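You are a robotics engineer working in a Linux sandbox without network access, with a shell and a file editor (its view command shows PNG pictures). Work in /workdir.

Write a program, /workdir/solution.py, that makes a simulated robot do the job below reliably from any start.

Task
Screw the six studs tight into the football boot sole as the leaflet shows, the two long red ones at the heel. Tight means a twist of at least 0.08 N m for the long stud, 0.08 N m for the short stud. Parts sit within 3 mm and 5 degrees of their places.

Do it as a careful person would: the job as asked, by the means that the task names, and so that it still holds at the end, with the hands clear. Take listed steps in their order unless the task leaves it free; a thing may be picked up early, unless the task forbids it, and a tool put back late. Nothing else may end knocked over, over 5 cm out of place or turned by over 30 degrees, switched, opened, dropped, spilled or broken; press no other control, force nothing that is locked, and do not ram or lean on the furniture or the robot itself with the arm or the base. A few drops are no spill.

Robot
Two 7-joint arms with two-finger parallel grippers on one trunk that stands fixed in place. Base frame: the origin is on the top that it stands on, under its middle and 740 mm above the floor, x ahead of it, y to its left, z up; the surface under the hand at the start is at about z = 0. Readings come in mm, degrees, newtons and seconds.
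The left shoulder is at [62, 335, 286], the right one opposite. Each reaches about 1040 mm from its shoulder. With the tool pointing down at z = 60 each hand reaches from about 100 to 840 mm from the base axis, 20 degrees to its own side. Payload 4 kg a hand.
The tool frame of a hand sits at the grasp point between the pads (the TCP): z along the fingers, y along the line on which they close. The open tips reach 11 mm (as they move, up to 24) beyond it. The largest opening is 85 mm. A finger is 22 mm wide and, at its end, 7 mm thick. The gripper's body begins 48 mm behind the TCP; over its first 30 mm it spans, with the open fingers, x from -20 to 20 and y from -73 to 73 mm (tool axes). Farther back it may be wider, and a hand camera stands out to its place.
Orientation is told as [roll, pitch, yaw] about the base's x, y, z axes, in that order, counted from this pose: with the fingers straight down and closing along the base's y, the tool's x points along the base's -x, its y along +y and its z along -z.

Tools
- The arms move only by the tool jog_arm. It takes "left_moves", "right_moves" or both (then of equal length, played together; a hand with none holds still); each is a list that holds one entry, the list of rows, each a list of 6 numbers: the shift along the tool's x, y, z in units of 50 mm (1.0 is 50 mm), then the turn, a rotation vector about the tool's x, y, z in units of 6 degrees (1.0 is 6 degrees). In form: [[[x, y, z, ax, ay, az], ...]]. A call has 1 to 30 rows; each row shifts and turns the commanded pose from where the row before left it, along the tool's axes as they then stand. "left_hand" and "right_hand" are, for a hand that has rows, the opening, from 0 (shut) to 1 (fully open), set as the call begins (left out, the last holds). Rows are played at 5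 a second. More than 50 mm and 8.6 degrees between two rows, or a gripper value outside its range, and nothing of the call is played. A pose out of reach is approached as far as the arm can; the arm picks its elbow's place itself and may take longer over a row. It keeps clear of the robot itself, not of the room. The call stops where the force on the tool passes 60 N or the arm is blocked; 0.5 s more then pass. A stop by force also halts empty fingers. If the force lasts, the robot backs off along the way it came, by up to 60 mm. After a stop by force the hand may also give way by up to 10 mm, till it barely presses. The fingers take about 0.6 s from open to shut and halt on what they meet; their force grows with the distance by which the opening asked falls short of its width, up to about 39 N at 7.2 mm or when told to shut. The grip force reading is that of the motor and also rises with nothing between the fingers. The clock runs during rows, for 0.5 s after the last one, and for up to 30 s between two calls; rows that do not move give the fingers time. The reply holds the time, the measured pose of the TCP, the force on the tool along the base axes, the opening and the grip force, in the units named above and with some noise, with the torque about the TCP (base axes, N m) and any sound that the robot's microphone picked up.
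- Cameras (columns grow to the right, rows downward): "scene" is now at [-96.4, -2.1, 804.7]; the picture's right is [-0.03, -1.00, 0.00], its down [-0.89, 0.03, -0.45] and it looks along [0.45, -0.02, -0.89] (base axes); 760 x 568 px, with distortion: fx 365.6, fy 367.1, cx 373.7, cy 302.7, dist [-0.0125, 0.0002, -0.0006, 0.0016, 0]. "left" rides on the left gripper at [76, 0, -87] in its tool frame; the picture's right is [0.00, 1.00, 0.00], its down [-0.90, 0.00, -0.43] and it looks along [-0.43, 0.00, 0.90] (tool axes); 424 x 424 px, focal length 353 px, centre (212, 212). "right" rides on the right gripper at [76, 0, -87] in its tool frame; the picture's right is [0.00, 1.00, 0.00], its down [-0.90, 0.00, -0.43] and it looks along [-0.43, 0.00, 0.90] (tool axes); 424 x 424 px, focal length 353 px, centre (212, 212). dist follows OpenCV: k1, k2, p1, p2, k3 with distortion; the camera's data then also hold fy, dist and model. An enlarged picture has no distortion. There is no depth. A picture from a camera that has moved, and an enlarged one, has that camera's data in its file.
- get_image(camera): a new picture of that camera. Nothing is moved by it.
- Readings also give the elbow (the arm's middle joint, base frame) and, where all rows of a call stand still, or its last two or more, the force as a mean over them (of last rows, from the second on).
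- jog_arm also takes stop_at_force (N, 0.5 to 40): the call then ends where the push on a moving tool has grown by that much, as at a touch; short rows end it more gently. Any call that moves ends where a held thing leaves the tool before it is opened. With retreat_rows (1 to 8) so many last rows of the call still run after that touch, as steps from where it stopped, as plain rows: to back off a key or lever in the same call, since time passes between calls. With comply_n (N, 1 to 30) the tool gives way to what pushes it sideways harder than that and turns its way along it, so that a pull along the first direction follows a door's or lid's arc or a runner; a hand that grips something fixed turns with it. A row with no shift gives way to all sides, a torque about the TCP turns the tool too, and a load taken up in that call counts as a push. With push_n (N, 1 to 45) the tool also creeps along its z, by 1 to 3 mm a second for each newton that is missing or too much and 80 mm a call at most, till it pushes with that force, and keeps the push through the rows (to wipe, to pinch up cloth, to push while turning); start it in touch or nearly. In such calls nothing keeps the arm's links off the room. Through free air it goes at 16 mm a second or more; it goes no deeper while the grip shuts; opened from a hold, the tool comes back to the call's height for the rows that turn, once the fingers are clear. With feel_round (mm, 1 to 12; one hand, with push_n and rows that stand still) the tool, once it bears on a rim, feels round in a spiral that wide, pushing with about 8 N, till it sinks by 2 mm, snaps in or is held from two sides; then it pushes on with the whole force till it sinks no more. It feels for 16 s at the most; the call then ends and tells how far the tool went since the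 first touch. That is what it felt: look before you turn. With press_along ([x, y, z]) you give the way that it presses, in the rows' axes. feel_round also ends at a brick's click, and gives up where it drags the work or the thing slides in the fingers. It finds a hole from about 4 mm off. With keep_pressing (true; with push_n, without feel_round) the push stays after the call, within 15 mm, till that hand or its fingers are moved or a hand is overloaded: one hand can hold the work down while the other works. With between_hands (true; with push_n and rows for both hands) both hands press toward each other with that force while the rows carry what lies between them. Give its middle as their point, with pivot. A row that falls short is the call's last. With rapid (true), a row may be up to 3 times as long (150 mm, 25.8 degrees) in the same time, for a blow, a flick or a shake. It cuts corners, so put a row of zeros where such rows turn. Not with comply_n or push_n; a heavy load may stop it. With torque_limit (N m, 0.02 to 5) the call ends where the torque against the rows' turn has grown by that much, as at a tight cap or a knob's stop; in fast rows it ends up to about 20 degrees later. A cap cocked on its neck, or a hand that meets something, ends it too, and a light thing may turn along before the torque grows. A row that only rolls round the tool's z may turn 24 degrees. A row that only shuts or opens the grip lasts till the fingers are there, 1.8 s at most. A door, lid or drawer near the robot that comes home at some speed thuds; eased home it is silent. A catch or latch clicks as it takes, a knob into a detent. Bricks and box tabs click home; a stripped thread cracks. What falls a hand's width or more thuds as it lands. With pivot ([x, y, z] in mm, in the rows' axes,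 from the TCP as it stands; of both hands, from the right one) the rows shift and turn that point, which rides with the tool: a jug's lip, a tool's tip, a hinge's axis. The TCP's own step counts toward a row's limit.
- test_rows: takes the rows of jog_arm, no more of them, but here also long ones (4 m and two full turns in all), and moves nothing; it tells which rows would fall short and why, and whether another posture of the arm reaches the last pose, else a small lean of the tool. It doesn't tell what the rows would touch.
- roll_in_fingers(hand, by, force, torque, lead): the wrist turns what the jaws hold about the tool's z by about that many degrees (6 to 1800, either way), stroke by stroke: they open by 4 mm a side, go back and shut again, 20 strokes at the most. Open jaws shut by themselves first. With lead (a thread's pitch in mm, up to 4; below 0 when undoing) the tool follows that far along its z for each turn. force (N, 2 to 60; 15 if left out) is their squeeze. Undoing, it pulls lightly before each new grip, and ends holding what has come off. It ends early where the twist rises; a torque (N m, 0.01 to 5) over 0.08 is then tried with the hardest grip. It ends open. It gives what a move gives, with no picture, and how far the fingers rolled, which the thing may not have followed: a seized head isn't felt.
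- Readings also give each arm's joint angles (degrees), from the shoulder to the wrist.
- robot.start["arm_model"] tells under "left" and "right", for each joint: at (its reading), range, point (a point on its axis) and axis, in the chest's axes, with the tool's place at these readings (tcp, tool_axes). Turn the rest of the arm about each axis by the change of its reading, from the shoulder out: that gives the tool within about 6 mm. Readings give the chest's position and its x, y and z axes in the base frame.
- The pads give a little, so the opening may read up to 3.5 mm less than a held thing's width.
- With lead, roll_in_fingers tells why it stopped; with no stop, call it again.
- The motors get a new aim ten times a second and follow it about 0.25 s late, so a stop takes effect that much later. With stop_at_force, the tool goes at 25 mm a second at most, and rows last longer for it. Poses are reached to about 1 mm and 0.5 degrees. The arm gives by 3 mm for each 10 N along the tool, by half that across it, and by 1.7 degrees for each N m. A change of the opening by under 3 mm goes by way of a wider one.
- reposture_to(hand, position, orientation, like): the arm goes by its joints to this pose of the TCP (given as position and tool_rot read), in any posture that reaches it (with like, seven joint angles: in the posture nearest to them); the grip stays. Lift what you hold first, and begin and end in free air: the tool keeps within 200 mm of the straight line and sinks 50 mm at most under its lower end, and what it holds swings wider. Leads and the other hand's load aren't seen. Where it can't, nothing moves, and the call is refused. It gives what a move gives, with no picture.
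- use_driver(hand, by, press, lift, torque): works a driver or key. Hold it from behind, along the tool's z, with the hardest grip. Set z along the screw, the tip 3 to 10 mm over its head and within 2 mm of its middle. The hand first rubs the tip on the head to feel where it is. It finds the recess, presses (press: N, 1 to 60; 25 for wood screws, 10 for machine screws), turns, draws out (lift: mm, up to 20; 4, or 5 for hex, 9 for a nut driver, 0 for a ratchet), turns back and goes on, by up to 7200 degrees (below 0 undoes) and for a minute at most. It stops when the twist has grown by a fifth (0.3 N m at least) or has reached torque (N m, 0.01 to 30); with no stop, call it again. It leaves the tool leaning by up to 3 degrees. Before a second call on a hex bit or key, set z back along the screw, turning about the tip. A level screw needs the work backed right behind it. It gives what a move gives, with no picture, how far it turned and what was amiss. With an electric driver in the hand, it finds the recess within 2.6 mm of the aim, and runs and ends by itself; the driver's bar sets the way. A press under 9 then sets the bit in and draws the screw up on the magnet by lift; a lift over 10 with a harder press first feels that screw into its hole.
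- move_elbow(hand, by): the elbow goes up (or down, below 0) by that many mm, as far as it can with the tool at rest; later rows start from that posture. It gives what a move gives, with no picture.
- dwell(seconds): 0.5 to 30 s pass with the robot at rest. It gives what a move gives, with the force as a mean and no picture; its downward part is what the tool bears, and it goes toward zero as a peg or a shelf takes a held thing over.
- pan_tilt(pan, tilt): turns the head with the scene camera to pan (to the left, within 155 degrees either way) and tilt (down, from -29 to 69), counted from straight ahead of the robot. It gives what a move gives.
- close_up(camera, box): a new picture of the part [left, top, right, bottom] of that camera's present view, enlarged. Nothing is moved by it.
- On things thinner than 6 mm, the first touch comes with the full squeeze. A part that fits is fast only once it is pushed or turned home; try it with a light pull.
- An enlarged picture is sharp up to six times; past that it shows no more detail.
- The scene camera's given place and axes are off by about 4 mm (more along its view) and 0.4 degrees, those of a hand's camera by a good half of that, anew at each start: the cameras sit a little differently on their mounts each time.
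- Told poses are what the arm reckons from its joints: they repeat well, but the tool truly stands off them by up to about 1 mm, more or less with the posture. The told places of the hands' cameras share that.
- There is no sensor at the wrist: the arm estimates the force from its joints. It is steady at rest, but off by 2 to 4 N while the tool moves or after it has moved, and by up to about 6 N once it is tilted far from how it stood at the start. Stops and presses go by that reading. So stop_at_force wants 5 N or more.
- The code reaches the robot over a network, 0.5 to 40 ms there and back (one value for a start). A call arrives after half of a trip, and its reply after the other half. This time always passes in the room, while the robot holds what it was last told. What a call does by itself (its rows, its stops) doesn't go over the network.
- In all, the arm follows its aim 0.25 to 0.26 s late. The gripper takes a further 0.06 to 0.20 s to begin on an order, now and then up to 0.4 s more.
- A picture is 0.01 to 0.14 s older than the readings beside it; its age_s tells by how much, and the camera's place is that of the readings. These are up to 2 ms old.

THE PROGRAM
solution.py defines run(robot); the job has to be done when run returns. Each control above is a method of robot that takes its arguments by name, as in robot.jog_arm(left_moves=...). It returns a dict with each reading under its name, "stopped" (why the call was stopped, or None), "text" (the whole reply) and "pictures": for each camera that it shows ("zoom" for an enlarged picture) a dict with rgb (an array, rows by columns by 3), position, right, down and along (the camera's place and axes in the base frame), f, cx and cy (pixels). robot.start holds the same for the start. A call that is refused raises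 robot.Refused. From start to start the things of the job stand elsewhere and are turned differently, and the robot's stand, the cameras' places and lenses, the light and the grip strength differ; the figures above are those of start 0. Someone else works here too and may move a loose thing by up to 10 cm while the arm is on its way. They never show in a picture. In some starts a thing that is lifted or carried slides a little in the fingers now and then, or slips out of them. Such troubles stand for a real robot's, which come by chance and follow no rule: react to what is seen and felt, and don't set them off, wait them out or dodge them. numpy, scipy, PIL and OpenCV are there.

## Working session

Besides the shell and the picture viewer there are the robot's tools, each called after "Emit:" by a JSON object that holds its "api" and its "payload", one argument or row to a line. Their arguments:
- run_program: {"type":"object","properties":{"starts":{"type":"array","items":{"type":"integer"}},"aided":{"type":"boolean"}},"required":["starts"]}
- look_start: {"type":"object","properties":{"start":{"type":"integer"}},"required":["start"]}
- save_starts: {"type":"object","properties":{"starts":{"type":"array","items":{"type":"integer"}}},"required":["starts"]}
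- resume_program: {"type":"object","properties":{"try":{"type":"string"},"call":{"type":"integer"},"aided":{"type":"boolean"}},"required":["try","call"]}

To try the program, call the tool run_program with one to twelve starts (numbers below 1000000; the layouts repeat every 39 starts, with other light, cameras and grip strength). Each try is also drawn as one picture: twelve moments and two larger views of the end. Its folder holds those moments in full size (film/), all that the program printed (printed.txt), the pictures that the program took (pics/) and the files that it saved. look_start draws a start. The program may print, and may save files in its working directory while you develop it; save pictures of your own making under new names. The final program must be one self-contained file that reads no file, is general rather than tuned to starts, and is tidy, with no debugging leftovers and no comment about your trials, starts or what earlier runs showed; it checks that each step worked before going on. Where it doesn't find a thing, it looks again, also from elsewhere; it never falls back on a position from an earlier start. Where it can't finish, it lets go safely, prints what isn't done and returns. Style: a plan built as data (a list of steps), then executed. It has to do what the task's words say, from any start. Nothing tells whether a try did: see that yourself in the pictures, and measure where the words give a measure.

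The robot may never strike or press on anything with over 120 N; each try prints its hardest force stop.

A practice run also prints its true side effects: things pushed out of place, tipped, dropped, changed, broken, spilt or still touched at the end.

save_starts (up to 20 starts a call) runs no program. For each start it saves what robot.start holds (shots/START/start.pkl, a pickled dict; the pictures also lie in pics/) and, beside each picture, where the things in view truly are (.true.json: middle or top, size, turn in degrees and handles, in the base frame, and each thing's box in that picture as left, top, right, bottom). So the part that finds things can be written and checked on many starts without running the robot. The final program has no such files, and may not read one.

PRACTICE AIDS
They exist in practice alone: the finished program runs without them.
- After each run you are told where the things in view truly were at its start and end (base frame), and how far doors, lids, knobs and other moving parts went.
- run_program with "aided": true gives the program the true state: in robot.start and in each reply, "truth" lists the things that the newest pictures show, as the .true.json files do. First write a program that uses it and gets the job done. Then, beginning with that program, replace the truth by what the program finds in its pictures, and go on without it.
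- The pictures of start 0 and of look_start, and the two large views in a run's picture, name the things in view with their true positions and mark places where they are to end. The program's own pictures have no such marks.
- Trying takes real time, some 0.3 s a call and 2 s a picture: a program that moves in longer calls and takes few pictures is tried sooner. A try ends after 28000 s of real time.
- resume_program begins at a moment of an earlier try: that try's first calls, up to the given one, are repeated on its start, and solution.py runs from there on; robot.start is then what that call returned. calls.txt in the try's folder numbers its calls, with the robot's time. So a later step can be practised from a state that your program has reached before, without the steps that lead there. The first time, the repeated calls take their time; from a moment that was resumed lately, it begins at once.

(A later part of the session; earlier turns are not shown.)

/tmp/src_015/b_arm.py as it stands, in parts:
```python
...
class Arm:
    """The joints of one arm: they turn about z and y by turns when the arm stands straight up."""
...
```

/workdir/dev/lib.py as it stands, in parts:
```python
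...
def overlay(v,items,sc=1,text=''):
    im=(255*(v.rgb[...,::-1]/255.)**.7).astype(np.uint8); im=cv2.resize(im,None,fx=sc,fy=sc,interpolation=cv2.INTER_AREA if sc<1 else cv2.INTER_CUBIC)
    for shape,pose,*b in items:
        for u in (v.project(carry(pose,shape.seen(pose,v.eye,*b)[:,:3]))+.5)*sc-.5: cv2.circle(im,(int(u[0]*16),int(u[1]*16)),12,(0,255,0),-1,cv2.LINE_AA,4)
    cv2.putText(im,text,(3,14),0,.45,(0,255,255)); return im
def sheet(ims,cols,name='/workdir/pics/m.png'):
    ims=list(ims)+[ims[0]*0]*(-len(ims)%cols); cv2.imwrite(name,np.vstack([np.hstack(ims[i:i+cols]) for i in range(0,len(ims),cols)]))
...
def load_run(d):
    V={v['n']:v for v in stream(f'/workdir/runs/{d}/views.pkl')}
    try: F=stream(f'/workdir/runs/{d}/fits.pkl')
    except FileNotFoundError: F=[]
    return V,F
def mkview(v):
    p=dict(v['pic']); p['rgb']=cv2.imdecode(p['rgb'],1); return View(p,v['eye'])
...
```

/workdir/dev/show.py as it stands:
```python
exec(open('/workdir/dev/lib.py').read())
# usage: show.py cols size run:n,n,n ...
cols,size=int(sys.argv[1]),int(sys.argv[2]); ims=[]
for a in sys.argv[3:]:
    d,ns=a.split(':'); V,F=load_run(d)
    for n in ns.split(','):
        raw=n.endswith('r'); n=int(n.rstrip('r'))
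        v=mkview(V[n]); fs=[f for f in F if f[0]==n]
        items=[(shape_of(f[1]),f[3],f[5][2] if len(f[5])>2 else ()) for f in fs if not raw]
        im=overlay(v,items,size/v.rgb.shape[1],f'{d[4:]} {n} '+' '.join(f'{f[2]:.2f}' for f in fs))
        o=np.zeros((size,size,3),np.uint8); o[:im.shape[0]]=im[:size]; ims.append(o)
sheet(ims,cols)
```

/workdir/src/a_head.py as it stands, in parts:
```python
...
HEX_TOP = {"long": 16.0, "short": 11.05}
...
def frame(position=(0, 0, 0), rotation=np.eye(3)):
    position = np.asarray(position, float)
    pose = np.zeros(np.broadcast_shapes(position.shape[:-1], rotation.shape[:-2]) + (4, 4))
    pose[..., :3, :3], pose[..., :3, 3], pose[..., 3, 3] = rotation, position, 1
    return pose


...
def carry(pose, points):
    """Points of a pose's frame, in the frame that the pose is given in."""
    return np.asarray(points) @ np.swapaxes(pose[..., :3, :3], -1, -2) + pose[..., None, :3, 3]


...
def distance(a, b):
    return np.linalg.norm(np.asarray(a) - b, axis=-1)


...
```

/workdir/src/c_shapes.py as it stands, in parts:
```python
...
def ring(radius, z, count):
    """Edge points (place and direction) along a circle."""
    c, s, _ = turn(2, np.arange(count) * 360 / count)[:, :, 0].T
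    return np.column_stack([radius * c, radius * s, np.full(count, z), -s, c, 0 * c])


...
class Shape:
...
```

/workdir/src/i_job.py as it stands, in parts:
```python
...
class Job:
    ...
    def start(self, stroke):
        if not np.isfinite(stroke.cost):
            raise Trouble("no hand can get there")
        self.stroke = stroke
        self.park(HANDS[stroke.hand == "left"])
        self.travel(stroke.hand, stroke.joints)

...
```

View /workdir/runs/017_start1/film.png

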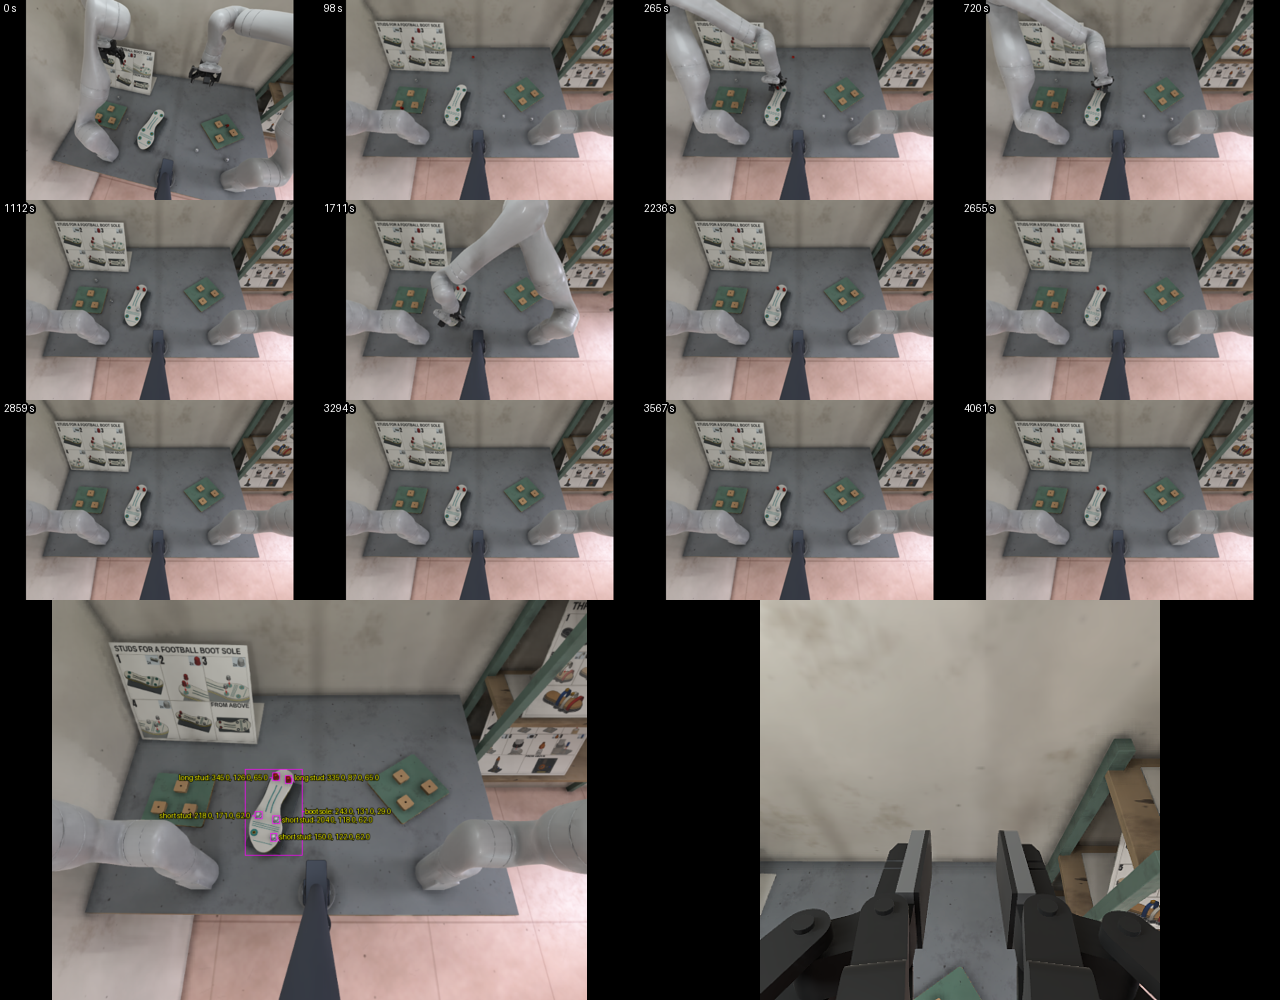

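```bash
cd /workdir && ls -l --time-style=full-iso runs/017_start*/{solution.py,printed.txt,log.txt} | cut -c30-; grep -n -E '>> (seat|pick|nudge|recover)|!!|loose|direct|relayed' runs/017_start1/log.txt | awk -F: '$1>480' | cut -c1-150 | head -90
```

```text
83 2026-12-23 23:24:13.002910201 +0000 runs/017_start1/log.txt
08 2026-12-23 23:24:13.002910201 +0000 runs/017_start1/printed.txt
62 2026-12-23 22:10:57.199153681 +0000 runs/017_start1/solution.py
86 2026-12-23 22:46:00.022659873 +0000 runs/017_start15/log.txt
88 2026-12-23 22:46:00.022659873 +0000 runs/017_start15/printed.txt
62 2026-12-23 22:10:56.518901982 +0000 runs/017_start15/solution.py
01 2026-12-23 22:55:10.215828209 +0000 runs/017_start33/log.txt
14 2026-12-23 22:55:10.215828209 +0000 runs/017_start33/printed.txt
62 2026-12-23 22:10:58.894666240 +0000 runs/017_start33/solution.py
95 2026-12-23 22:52:17.151317014 +0000 runs/017_start6/log.txt
37 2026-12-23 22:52:17.151317014 +0000 runs/017_start6/printed.txt
62 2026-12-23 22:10:59.033066162 +0000 runs/017_start6/solution.py
488: 1082.3    loose [ 164.35 -318.41    5.5 ] tilt 0.0 az 23 x 56.6
489: 1082.3    direct 4.1 0.4s
491: 1082.3 >> pick
499: 1101.1 !! the stud is not where it was
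500: 1101.1 >> recover
536: 1146.2 >> seat short middle
543: 1151.2    loose [442.88 428.9    5.5 ] tilt 0.0 az 10 x 65.4
544: 1151.2    direct 3.1 0.4s
546: 1151.2 >> pick
618: 1403.8 >> seat short toe
628: 1418.0    loose [283.82 296.48   9.55] tilt 102.1 az 58 x 168.3
629: 1418.0    direct inf 0.2s
630: 1418.0    relayed 10.9 2.4s
632: 1418.0 >> pick
658: 1470.3 >> seat short toe
666: 1478.2    loose [439.72 -39.32   5.49] tilt 35.3 az 95 x 112.8
667: 1478.2    direct 4.1 2.4s
669: 1478.2 >> pick
745: 1742.7 >> seat short toe
755: 1755.3    loose [295.34 403.67  18.17] tilt 75.0 az -61 x -53.7
762: 1759.9    loose [300.81 188.29  14.05] tilt 180.0 az -134 x 167.6
802: 1808.4    loose [367.49 321.14  13.16] tilt 129.0 az 147 x -69.1
827: 1836.9    loose [276.55  67.58  10.05] tilt 103.4 az -104 x 4.0
833: 1841.8    loose [529.51 270.46   0.72] tilt 75.6 az 177 x -116.3
834: 1841.8    direct inf 0.1s
835: 1841.8    relayed inf 0.1s
836: 1841.8 >> nudge
837: 1841.8 !! no hand can get there
838: 1841.8 >> recover
872: 1882.2 >> seat short toe
879: 1887.5    loose [297.67 342.23  18.54] tilt 79.4 az 85 x 71.3
885: 1892.2    loose [526.03 381.75   9.57] tilt 99.8 az 168 x -85.4
940: 1957.2    loose [402.23 420.59  14.05] tilt 180.0 az 47 x 128.7
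951: 1964.2    loose [525.3  227.57  10.25] tilt 100.4 az 177 x 24.1
957: 1967.7    loose [523.41 378.24   9.57] tilt 96.3 az 177 x -81.4
970: 1982.4    loose [254.3   73.12   9.84] tilt 97.7 az -105 x 104.6
977: 1986.5    loose [110.91  94.54  14.05] tilt 180.0 az -20 x 162.3
1012: 2025.1    loose [ 499.01 -559.22    9.57] tilt 97.8 az 15 x 119.7
1018: 2029.3    loose [ 470.16 -302.33   14.05] tilt 180.0 az 116 x 127.4
1025: 2033.1    loose [ 392.28 -203.52    5.11] tilt 21.8 az 126 x 122.6
1048: 2050.7    loose [ 383.33 -172.09   14.05] tilt 180.0 az 178 x 165.8
1072: 2082.3    loose [203.02 507.43   9.56] tilt 95.7 az -3 x 98.1
1121: 2168.5 !! the right arm has no free way
1122: 2168.5 >> recover
1157: 2222.1 >> seat short toe
1164: 2226.2    loose [375.76 324.86  13.06] tilt 128.3 az 148 x -74.0
1219: 2294.0    loose [399.37 437.05   7.  ] tilt 47.6 az -81 x -75.3
1226: 2297.6    loose [536.36 384.26   9.17] tilt 74.9 az 177 x -117.7
1233: 2301.3    loose [403.43 356.99  12.84] tilt 126.4 az 149 x -73.6
1241: 2312.2    loose [272.06 332.33  12.92] tilt 127.0 az 145 x -75.0
1252: 2322.4    loose [381.53 128.06   9.07] tilt 72.6 az -178 x -115.7
1264: 2333.2    loose [271.11  68.9    9.7 ] tilt 91.3 az -105 x 115.5
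1270: 2338.0    loose [535.14 278.44  23.56] tilt 79.6 az 177 x -162.6
1271: 2338.0    direct inf 0.1s
1272: 2338.0    relayed inf 0.1s
1273: 2338.0 >> nudge
1274: 2338.0 !! no hand can get there
1275: 2338.0 >> recover
1308: 2377.4 >> seat short toe
1315: 2381.9    loose [290.18 355.98  18.65] tilt 102.2 az -95 x 16.0
1354: 2429.5    loose [287.2  356.03  18.82] tilt 97.5 az -90 x 96.9
1371: 2441.8    loose [355.41 326.31  12.95] tilt 127.3 az 144 x -74.7
1377: 2445.9    loose [517.66 286.95   9.85] tilt 97.6 az 178 x 5.9
1389: 2454.2    loose [245.6   75.35  10.89] tilt 100.5 az -105 x 2.0
1420: 2484.2    loose [540.02 412.76   9.17] tilt 75.2 az 177 x -121.0
1427: 2488.4    loose [406.26 439.39  10.16] tilt 99.6 az 165 x -6.6
1434: 2498.2    loose [535.49 522.38  15.29] tilt 74.7 az 58 x 120.7
1453: 2527.6    loose [ 338.47 -435.      9.1 ] tilt 73.5 az 123 x -171.3
1465: 2539.1    loose [ 307.85 -322.03   19.51] tilt 101.9 az -90 x 83.5
1475: 2549.4    loose [ 504.48 -559.61   10.81] tilt 104.1 az 90 x -102.9
1482: 2555.9    loose [ 758.6  -514.94    9.67] tilt 101.5 az 180 x -73.8
1494: 2564.7    loose [ 393.46 -190.39   10.07] tilt 99.0 az -134 x 45.7
1526: 2600.9    loose [549.18 566.54   9.56] tilt 101.3 az 177 x -74.0
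1545: 2635.0    loose [-29.09 -61.97  10.44] tilt 101.5 az 46 x -147.7
1555: 2655.4 !! the left arm has no free way
1556: 2655.4 >> recover
1589: 2699.3 >> seat short toe
1596: 2705.1    loose [366.47 316.89  14.05] tilt 180.0 az 105 x 179.2
1603: 2708.4    loose [293.95 352.78  14.12] tilt 24.1 az 170 x 175.9
1611: 2719.4    loose [145.27 314.1   14.05] tilt 180.0 az -63 x -173.3
1661: 2783.6    loose [529.8  493.58   9.71] tilt 96.7 az 177 x 3.5
1667: 2789.4    loose [543.12 559.69  -3.12] tilt 78.4 az 177 x -112.7
1668: 2789.4    direct inf 0.1s
1669: 2789.4    relayed inf 0.1s
1670: 2789.4 >> nudge
1671: 2789.4 !! no hand can get there
1672: 2789.4 >> recover
1712: 2844.5 >> seat short toe
1718: 2848.6    loose [519.95 439.24   7.59] tilt 53.1 az -90 x -98.3
1761: 2904.0    loose [527.13 438.23   9.65] tilt 96.4 az 177 x -2.8
```

```bash
cd /workdir && sed -n '480,545p;745,835p' runs/017_start1/log.txt | grep -v -E 'repo|jog_|stroke' | cut -c1-230; cat > /tmp/t5.py <<'E'
exec(open('/workdir/dev/lib.py').read())
V,F=load_run('017_start1'); last=None
for n,v in V.items():
    if v['truth']:
        s=sorted((t['name'],tuple(t['centre']),t.get('tilt')) for t in v['truth'] if 'short' in t['name'] and t['centre'][2]<40 and t['centre'][1]<-100)
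        if s and s!=last: print(n,v['readings']['t'],s); last=s
E
python3 /tmp/t5.py | head -20
```

```text
 1071.6 >> inspect
 1082.3    view 78 boards [(np.float64(0.48), array([ 340.64, -284.08]), np.float64(-57.1))]
 1082.3    view 78 spots [('short', 164, -321, 10)]
 1082.3    view 79 short 0.76 [ 164.27 -318.49    5.25] tilt 0.5 az 23 x 56.6 d  0.7s
 1082.3    loose [ 164.35 -318.41    5.5 ] tilt 0.0 az 23 x 56.6
 1082.3    direct 4.1 0.4s
 1082.3    planned left 3.0 [ 0.07 -0.   28.6 ] slant -15.0 spin 30.0
 1082.3 >> pick
 1101.1    view 80 short 0.08 [ 158.37 -323.15    4.89] tilt 3.1 az 49 x 54.6 d [-5.98 -4.74 -0.61] 0.0s
 1101.1 !! the stud is not where it was
 1101.1 >> recover
 1111.0 >> survey
 1112.1    view 82 sole 0.71 [248.51 124.55] 165.1
 1112.1    view 83 sole 0.7 [248.51 124.62] 165.1
 1112.1    view 84 sole 0.42 [246.24 117.97] 169.0
 1112.1    view 82 boards [(0.57, array([303.  , 433.74]), np.float64(-4.8))]
 1112.1    view 83 boards [(0.75, array([303.1 , 435.32]), np.float64(-5.0)), (0.82, array([ 343.84, -302.76]), np.float64(33.3))]
 1112.1    view 84 boards [(0.78, array([ 343.94, -302.84]), np.float64(33.2))]
 1112.1    view 82 spots [('short', 453, 421, 10), ('short', 294, 294, 10)]
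 1112.1    view 83 spots [('short', 449, 418, 10), ('short', 294, 293, 10)]
 1112.1    view 84 spots []
 1112.1 >> inspect
 1120.4    view 85 boards [(0.78, array([297.01, 445.43]), np.float64(-5.1))]
 1120.4    view 85 spots []
 1120.4 >> inspect
 1133.9    view 86 boards [(0.46, array([ 339.09, -297.84]), np.float64(33.2))]
 1133.9    view 86 spots []
 1133.9 >> inspect
 1146.2    view 87 boards [(0.37, array([298.47, 445.32]), np.float64(-5.3))]
 1146.2    view 87 sole 0.75 [243.21 130.69] 165.1
 1146.2    view 87 spots [('short', 287, 303, 10), ('short', 295, 356, 19)]
 1146.2 >> seat short middle
 1146.2 >> inspect
 1151.2    view 88 boards [(0.48, array([297.28, 445.56]), np.float64(-5.2))]
 1151.2    view 88 spots [('short', 442, 427, 10), ('short', 299, 392, 19)]
 1151.2    view 89 short 0.78 [443.02 428.88   6.05] tilt 0.3 az 10 x 65.4 d  0.7s
 1151.2    loose [442.88 428.9    5.5 ] tilt 0.0 az 10 x 65.4
 1151.2    direct 3.1 0.4s
 1151.2    planned left 2.2 [ 0.69  0.   28.41] slant -10.0 spin 30.0
 1742.7 >> seat short toe
 1742.7 >> inspect
 1755.3    view 115 boards [(0.81, array([297.91, 444.76]), np.float64(-5.2))]
 1755.3    view 115 spots [('short', 302, 201, 10)]
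 1755.3    view 116 short 0.12 [295.38 403.41  16.99] tilt 75.0 az -61 x -53.7 d  0.6s
 1755.3    loose [295.34 403.67  18.17] tilt 75.0 az -61 x -53.7
 1755.3 >> inspect
 1759.9    view 117 sole 0.47 [243.02 131.45] 165.1
 1759.9    view 117 spots []
 1759.9    view 118 short 0.14 [301.22 188.73  15.54] tilt 178.0 az -133 x 167.5 d  0.7s
 1759.9    loose [300.81 188.29  14.05] tilt 180.0 az -134 x 167.6
 1769.7 >> survey
 1770.8    view 120 sole 0.69 [248.24 124.58] 165.1
 1770.8    view 121 sole 0.71 [248.22 124.7 ] 165.2
 1770.8    view 122 sole 0.42 [246.17 118.25] 168.9
 1770.8    view 120 boards [(0.59, array([302.98, 433.19]), np.float64(-4.9))]
 1770.8    view 121 boards [(0.75, array([303.08, 435.31]), np.float64(-5.1)), (0.82, array([ 343.83, -302.76]), np.float64(33.3))]
 1770.8    view 122 boards [(0.78, array([ 343.95, -302.86]), np.float64(33.3))]
 1770.8    view 120 spots []
 1770.8    view 121 spots []
 1770.8    view 122 spots []
 1770.8 >> inspect
 1779.7    view 123 boards [(0.81, array([296.8 , 445.38]), np.float64(-5.0))]
 1779.7    view 123 spots []
 1779.7 >> inspect
 1792.6    view 124 boards [(0.41, array([ 366.1 , -339.78]), np.float64(-147.0))]
 1792.6    view 124 spots []
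 1792.6 >> inspect
 1804.4    view 125 sole 0.72 [243.02 131.04] 165.1
 1804.4    view 125 spots [('short', 365, 311, 10)]
 1804.4 >> inspect
 1808.4    view 126 boards [(0.48, array([297.54, 445.72]), np.float64(-5.2))]
 1808.4    view 126 spots []
 1808.4    view 127 short 0.12 [367.13 321.51  11.47] tilt 129.0 az 147 x -69.1 d  0.7s
 1808.4    loose [367.49 321.14  13.16] tilt 129.0 az 147 x -69.1
 1808.4 >> inspect
 1812.1    view 128 boards [(0.62, array([297.24, 445.65]), np.float64(-5.1))]
 1812.1    view 128 spots []
 1812.1 >> inspect
 1821.9    view 129 boards [(0.59, array([297.2 , 445.06]), np.float64(-5.0))]
 1821.9    view 129 sole 0.22 [320.85 405.81] 75.6
 1821.9    view 129 spots []
 1821.9 >> inspect
 1827.0    view 130 sole 0.5 [242.68 131.45] 164.8
 1827.0    view 130 spots [('short', 270, 56, 10), ('short', 518, 279, 10)]
 1827.0 >> inspect
 1836.9    view 131 sole 0.45 [243.31 130.79] 165.1
 1836.9    view 131 spots []
 1836.9    view 132 short 0.21 [276.93  66.87  13.02] tilt 103.4 az -104 x 4.0 d  0.7s
 1836.9    loose [276.55  67.58  10.05] tilt 103.4 az -104 x 4.0
 1836.9 >> inspect
 1841.8    view 133 spots []
 1841.8    view 134 short 0.49 [529.51 270.46   0.72] tilt 75.6 az 177 x -116.3 d  0.6s
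 1841.8    loose [529.51 270.46   0.72] tilt 75.6 az 177 x -116.3
 1841.8    direct inf 0.1s
 1841.8    relayed inf 0.1s
1 1.2 [('short stud', (165.0, -319.0, 10.0), 0), ('short stud', (182.0, -152.0, 10.0), 0)]
70 835.7 [('short stud', (165.0, -319.0, 10.0), 0)]
80 1101.1 [('short stud', (72.0, -355.0, 9.0), 102)]
```

```bash
cd /workdir && python3 dev/show.py 3 424 017_start1:86r,124r,134,84r,80r,78r; cat > /tmp/t6.py <<'E'
exec(open('/workdir/dev/lib.py').read())
import re
T,Fa=[],[]
for d in sorted(glob.glob('/workdir/runs/01[457]_start*')):
    V,F=load_run(d.split('/')[-1])
    for n,name,sc,pose,g,a,k in F:
        if name in HEX_TOP and k.get('tries')==14 and V[n]['truth']:
            c=carry(pose,[[0,0,(HEX_TOP[name]-2.5)/2]])[0]
            dd=min([distance(c,t['centre']) for t in V[n]['truth'] if t['name'].startswith(name)]+[999])
            (T if dd<8 else Fa).append((round(sc,2),d.split('/')[-1],n,round(dd)))
print(len(T),sorted(T)[:14]); print(len(Fa),sorted(Fa)[::-1][:25])
E
python3 /tmp/t6.py
```

```text
173 [(0.39, '015_start2', 33, 7), (0.41, '015_start2', 39, 4), (0.41, '015_start2', 45, 4), (0.47, '015_start2', 59, 1), (0.47, '015_start24', 18, 2), (0.53, '015_start1', 51, 1), (0.55, '015_start37', 85, 1), (0.56, '017_start1', 57, 2), (0.57, '015_start2', 65, 1), (0.6, '015_start1', 26, 1), (0.6, '015_start1', 33, 1), (0.61, '015_start1', 10, 1), (0.61, '015_start7', 34, 2), (0.61, '017_start1', 10, 1)]
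139 [(0.53, '017_start1', 433, 516), (0.52, '017_start1', 465, 332), (0.5, '017_start1', 232, 333), (0.49, '017_start1', 134, 329), (0.48, '017_start1', 399, 404), (0.47, '017_start33', 150, 80), (0.47, '015_start24', 69, 392), (0.46, '017_start1', 412, 302), (0.45, '017_start1', 322, 508), (0.43, '017_start1', 567, 555), (0.43, '015_start24', 75, 380), (0.43, '015_start24', 27, 188), (0.43, '015_start23', 183, 54), (0.41, '017_start1', 381, 514), (0.41, '017_start1', 281, 840), (0.41, '015_start37', 111, 176), (0.41, '015_start24', 51, 371), (0.4, '017_start1', 291, 515), (0.4, '015_start23', 203, 170), (0.4, '015_start23', 145, 151), (0.39, '017_start1', 565, 614), (0.39, '017_start1', 500, 768), (0.39, '017_start1', 265, 403), (0.39, '017_start1', 220, 383), (0.38, '017_start1', 273, 568)]
```

View /workdir/pics/m.png

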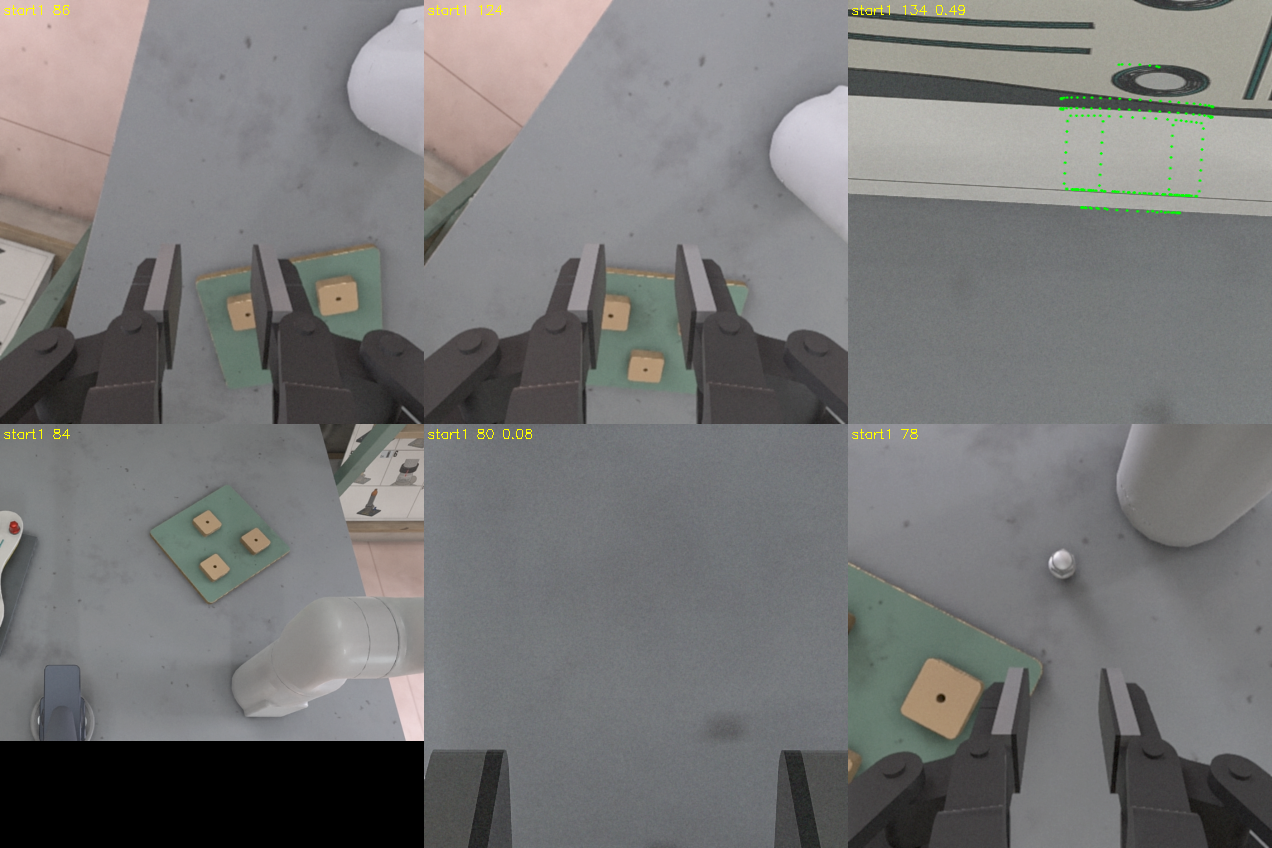

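```bash
cd /workdir && cat > /tmp/t7.py <<'E'
exec(open('/workdir/dev/lib.py').read())
d=pickle.load(open('/workdir/shots/1/start.pkl','rb'))
a=Arm(d['arm_model']['right'],np.array(d['chest position'])); print(a.foot,a.links)
V,F=load_run('017_start1'); ims=[]
for n in (78,86,124,84):
    v=mkview(V[n]); sh=Shape(np.vstack([ring(45,0,40)+[*a.foot[:2],0,0,0,0],ring(9,9,20)+[72,-355,0,0,0,0]]))
    im=overlay(v,[(sh,frame())],424/v.rgb.shape[1]); o=np.zeros((424,424,3),np.uint8); o[:im.shape[0]]=im[:424]; ims.append(o)
sheet(ims,4)
last=None
for n,v in V.items():
    if v['truth'] and n>=79:
        s=[(t['centre'],t.get('tilt')) for t in v['truth'] if 'short' in t['name'] and t['centre'][2]<40 and t['centre'][1]<-100]
        if s: print(n,s,end='; ')
E
python3 /tmp/t7.py | cut -c1-900
```

```text
[  60.  -330.   157.3] [[ -0.04  -5.38 128.3 ]
 [  0.03  -6.39 210.42]
 [  0.03   6.37 210.39]
 [ -0.02   6.39 208.34]
 [ -0.03   0.12 105.97]
 [ -0.03   0.18 167.5 ]
 [ -0.03   0.01 142.  ]]
79 [([165.0, -319.0, 10.0], 0)]; 80 [([72.0, -355.0, 9.0], 102)]; 
```

View /workdir/pics/m.png

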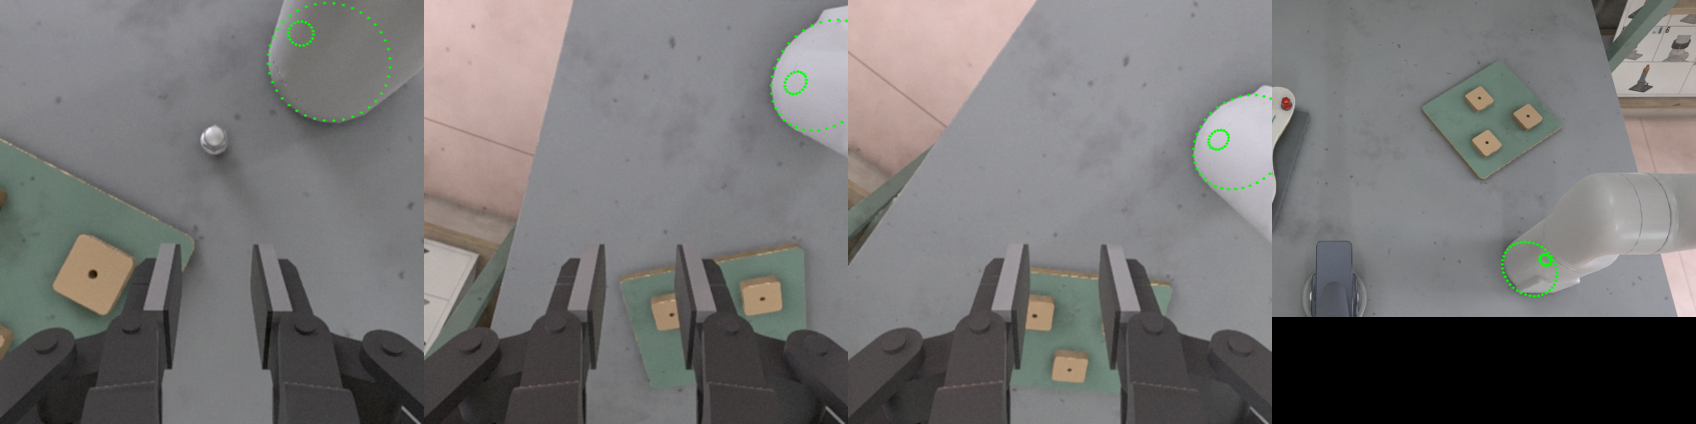

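```bash
cd /workdir && python3 dev/show.py 4 300 015_start2:33,39,59,65 015_start24:18,69,27 015_start1:51 017_start1:433,465,57 017_start33:150 015_start23:183,203 015_start37:85,111
```

```text
(no output)
```

```bash
cd /workdir && ls && wc -l src/*.py && cat src/a_head.py src/b_arm.py
```

```text
build.sh
dev
pics
runs
shots
solution.py
src
start0
  140 src/a_head.py
   57 src/b_arm.py
  127 src/c_shapes.py
  138 src/d_view.py
  125 src/e_room.py
  363 src/f_plan.py
  147 src/g_find.py
  125 src/h_body.py
  490 src/i_job.py
 1712 total
"""Screw six studs into a football boot sole: red ones at the heel, then the middle pair, then the toe pair.

Lengths are in mm, joint angles in degrees, poses are 4 x 4 matrices in the base frame.
A stud's frame lies at the middle of its flange's underside, with z towards the dome and x towards a corner.
"""
import itertools
import warnings
from collections import Counter
from dataclasses import dataclass, field

import cv2
import numpy as np
from scipy.sparse.csgraph import dijkstra
from scipy.spatial.transform import Rotation

HANDS = ("left", "right")
UP = np.array([0.0, 0.0, 1.0])

# The parts.
FLANGE_RADIUS, FLANGE_TOP = 9.5, 2.05
FLAT_RADIUS, CORNER_RADIUS = 7.4, 8.545
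HEX_TOP = {"long": 16.0, "short": 11.05}
DOME_HEIGHT = 3.0
THREAD_LENGTH, THREAD_RADIUS, THREAD_PITCH = 5.5, 2.5, 0.8
SOLE_HEIGHT, SOCKET_HEIGHT = 56.5, 58.0
SOLE_OUTLINE = [(136, 12), (132, 26), (119, 38), (100, 46.5), (80, 50.5), (62, 50), (44, 44), (0, 24), (-18, 21),
                (-36, 22.5), (-80, 32), (-100, 33), (-114, 31), (-126, 25), (-133, 15), (-136.5, 0), (-134, -14),
                (-126, -25), (-112, -33), (-90, -36), (-30, -36), (35, -48.5), (55, -50), (72, -48), (88, -43),
                (110, -29), (125, -15), (134, -2)]
SOCKETS = {"heel 1": (-100.0, -21.3), "heel 2": (-100.0, 19.2), "middle 1": (35.0, -32.0), "middle 2": (35.0, 23.6),
           "toe 1": (87.8, -26.0), "toe 2": (87.8, 33.3)}
BOARD_HALF, BOARD_HEIGHT = (90.0, 100.0), 9.0
HOLDERS, HOLDER_HALF, HOLDER_HEIGHT = [(40.0, 0.0), (-39.5, 50.0), (-39.5, -50.0)], 20.0, 21.0
TABLE_SIZE = (800.0, 1200.0)
LEAFLET_HALF, LEAFLET_LEAN, LEAFLET_HEIGHT = 210.0, 150.0, 265.0

# The hand, in its tool frame.
FULL_OPENING = 85.3
PAD_HALF_WIDTH, PAD_LENGTH, PAD_THICKNESS = 11.0, 37.5, 8.0
CAMERA_PLACE = np.array([75.6, 0.0, -86.7])
CAMERA_SIZE = (424, 424)
CAMERA_AXES = np.array([[0.0, 1.0, 0.0], [-0.9025, 0.0, -0.4307], [-0.4307, 0.0, 0.9025]])
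FINGERS_DOWN = np.diag([-1.0, 1.0, -1.0])

# The way of working.
PARKED = np.array([0.0, -15.0, 0.0, 45.0, 0.0, 90.0, 0.0])
WORK_OPENING = 26.0      # clears the flange by 3.5 mm a side
HOVER = 28.0             # the hand takes its last look from this far above its goal
TRAVEL_HEIGHT = 90.0     # on its way the hand stays above everything that lies on the table
PUSH = 45.0              # a stud that lies too close to something is pushed this far
CATCH_TURN = 35.0        # enough for the thread to take hold before the fingers open
FULL_TURN = 2160.0       # from there the stud turns about this far until its flange bears
ELBOW_SHARE = 0.3        # the elbow swings along by this share of the hand's turn
TORQUE = 0.15            # N m; the task asks for at least 0.08
AWKWARD = 5.5            # a stroke that costs more is weighed against laying the stud down and grasping it anew
REST_COSTS = {0: 3.0, 38: 4.0, 112: 10.0, 180: 20.0}    # by a stud's tilt: upright, leaning, lying and upside down
TRIES = 12               # for each step of the plan


class Trouble(Exception):
    """A step did not work out; the job looks again and makes a new plan."""


class Refusal(Trouble):
    """The robot would not carry out an order."""


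# ---------------------------------------------------------------- geometry

def unit(v):
    v = np.asarray(v, float)
    return v / np.maximum(np.linalg.norm(v, axis=-1, keepdims=True), 1e-9)


def turn(axis, degrees):
    """Rotation matrices about the x (0), y (1) or z (2) axis."""
    angle = np.radians(degrees)
    i, j = (axis + 1) % 3, (axis + 2) % 3
    matrix = np.zeros(np.shape(angle) + (3, 3))
    matrix[..., axis, axis] = 1
    matrix[..., i, i] = matrix[..., j, j] = np.cos(angle)
    matrix[..., j, i] = np.sin(angle)
    matrix[..., i, j] = -matrix[..., j, i]
    return matrix


def frame(position=(0, 0, 0), rotation=np.eye(3)):
    position = np.asarray(position, float)
    pose = np.zeros(np.broadcast_shapes(position.shape[:-1], rotation.shape[:-2]) + (4, 4))
    pose[..., :3, :3], pose[..., :3, 3], pose[..., 3, 3] = rotation, position, 1
    return pose


def flat_poses(xs, ys, yaws=(0,), z=0.0):
    """Level poses for all combinations of the values."""
    x, y, yaw = (grid.ravel() for grid in np.meshgrid(xs, ys, yaws))
    return frame(np.column_stack([x, y, np.full(len(x), z)]), turn(2, yaw))


def shifted(pose, shift):
    return frame(pose[..., :3, 3] + shift, pose[..., :3, :3])


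def swung(pose, pivot, rotation):
    """The pose after a rotation about a point."""
    return frame(pivot, rotation) @ shifted(pose, -pivot)


def onto(a, b):
    """The shortest rotation that takes direction a to direction b."""
    return Rotation.from_rotvec(unit(np.cross(a, b)) * angle_between(a, b), degrees=True).as_matrix()


def inverse(pose):
    back = np.swapaxes(pose[..., :3, :3], -1, -2)
    return frame(-(back @ pose[..., :3, 3:])[..., 0], back)


def carry(pose, points):
    """Points of a pose's frame, in the frame that the pose is given in."""
    return np.asarray(points) @ np.swapaxes(pose[..., :3, :3], -1, -2) + pose[..., None, :3, 3]


def angle_between(a, b):
    return np.degrees(np.arccos(np.clip(np.sum(unit(a) * unit(b), axis=-1), -1, 1)))


def heading(v):
    return np.degrees(np.arctan2(v[..., 1], v[..., 0]))


def distance(a, b):
    return np.linalg.norm(np.asarray(a) - b, axis=-1)


def fingertip(opening):
    """How far the fingertips reach beyond the TCP; the linkage swings them forward as they shut."""
    return np.sqrt(57.5 ** 2 - (opening / 2 - 5.7) ** 2) - 33.0


# ---------------------------------------------------------------- arm kinematics

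class Arm:
    """The joints of one arm: they turn about z and y by turns when the arm stands straight up."""

    def __init__(self, model, chest):
        rotation, offset, points, axes = np.eye(3), np.zeros(3), [], []
        for reading, point, axis in zip(model["at"], np.array(model["point"]), np.array(model["axis"])):
            points.append(rotation @ point + offset)
            axes.append(rotation @ axis)
            back = Rotation.from_rotvec(-reading * unit(axis), degrees=True).as_matrix()
            offset, rotation = offset + rotation @ (point - back @ point), rotation @ back
        points = np.array(points + [rotation @ model["tcp"] + offset]) + chest
        self.foot, self.links = points[0], np.diff(points, axis=0)
        self.signs = np.sign(np.sum(axes, axis=1))
        self.tool_axes = np.round(rotation @ np.array(model["tool_axes"]).T)
        self.limits = np.array(model["range"])

    def chain(self, joints):
        """The places of the seven joints, and the tool's pose."""
        angles = np.asarray(joints) * self.signs
        rotation, place, places = np.eye(3), self.foot + 0 * angles[..., :3], []
        for i, link in enumerate(self.links):
            places.append(place)
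            rotation = rotation @ turn(1 if i % 2 else 2, angles[..., i])
            place = place + rotation @ link
        return np.stack(places, -2), frame(place, rotation @ self.tool_axes)

    def solve(self, tool, third, bend):
        """Joints for a tool pose, given the third joint and the sign of the sixth; NaN where out of reach."""
        links = self.links
        upper, fore = links[1:3, 2].sum(), links[3:5, 2].sum()
        shoulder_step, elbow_step = links[:2, 1].sum(), links[2:5, 1].sum()
        last = tool[..., :3, :3] @ self.tool_axes.T
        wrist = tool[..., :3, 3] - last @ links[5:].sum(0) - self.foot - UP * links[0, 2]
        a3 = third * self.signs[2] + 0 * wrist[..., 0]
        cos_part, sin_part = 2 * upper * fore, 2 * shoulder_step * fore * np.sin(np.radians(a3))
        rest = (np.sum(wrist ** 2, -1) - upper ** 2 - fore ** 2 - elbow_step ** 2 - shoulder_step ** 2
                - 2 * shoulder_step * elbow_step * np.cos(np.radians(a3)))
        with np.errstate(invalid="ignore"):
            a4 = np.degrees(np.arctan2(sin_part, cos_part) + np.arccos(rest / np.hypot(cos_part, sin_part)))
            bent = turn(1, a4) @ [0, elbow_step, fore] + UP * upper
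            span = (turn(2, a3) @ bent[..., None])[..., 0] + [0, shoulder_step, 0]
            a2 = np.degrees(np.arccos(wrist[..., 2] / np.hypot(span[..., 0], span[..., 2]))
                            - np.arctan2(span[..., 0], span[..., 2]))
            a1 = heading(wrist) - heading((turn(1, a2) @ span[..., None])[..., 0])
            left = np.swapaxes(turn(2, a1) @ turn(1, a2) @ turn(2, a3) @ turn(1, a4), -1, -2) @ last
            a5 = np.degrees(np.arctan2(bend * left[..., 1, 2], bend * left[..., 0, 2]))
            a6 = bend * np.degrees(np.arccos(left[..., 2, 2].clip(-1, 1)))
            a7 = np.degrees(np.arctan2(bend * left[..., 2, 1], -bend * left[..., 2, 0]))
            return (np.stack([a1, a2, a3, a4, a5, a6, a7], -1) * self.signs + 180) % 360 - 180

    def slack(self, joints):
        """Each joint's way to its nearer limit."""
        return np.minimum(joints - self.limits[:, 0], self.limits[:, 1] - joints)
```

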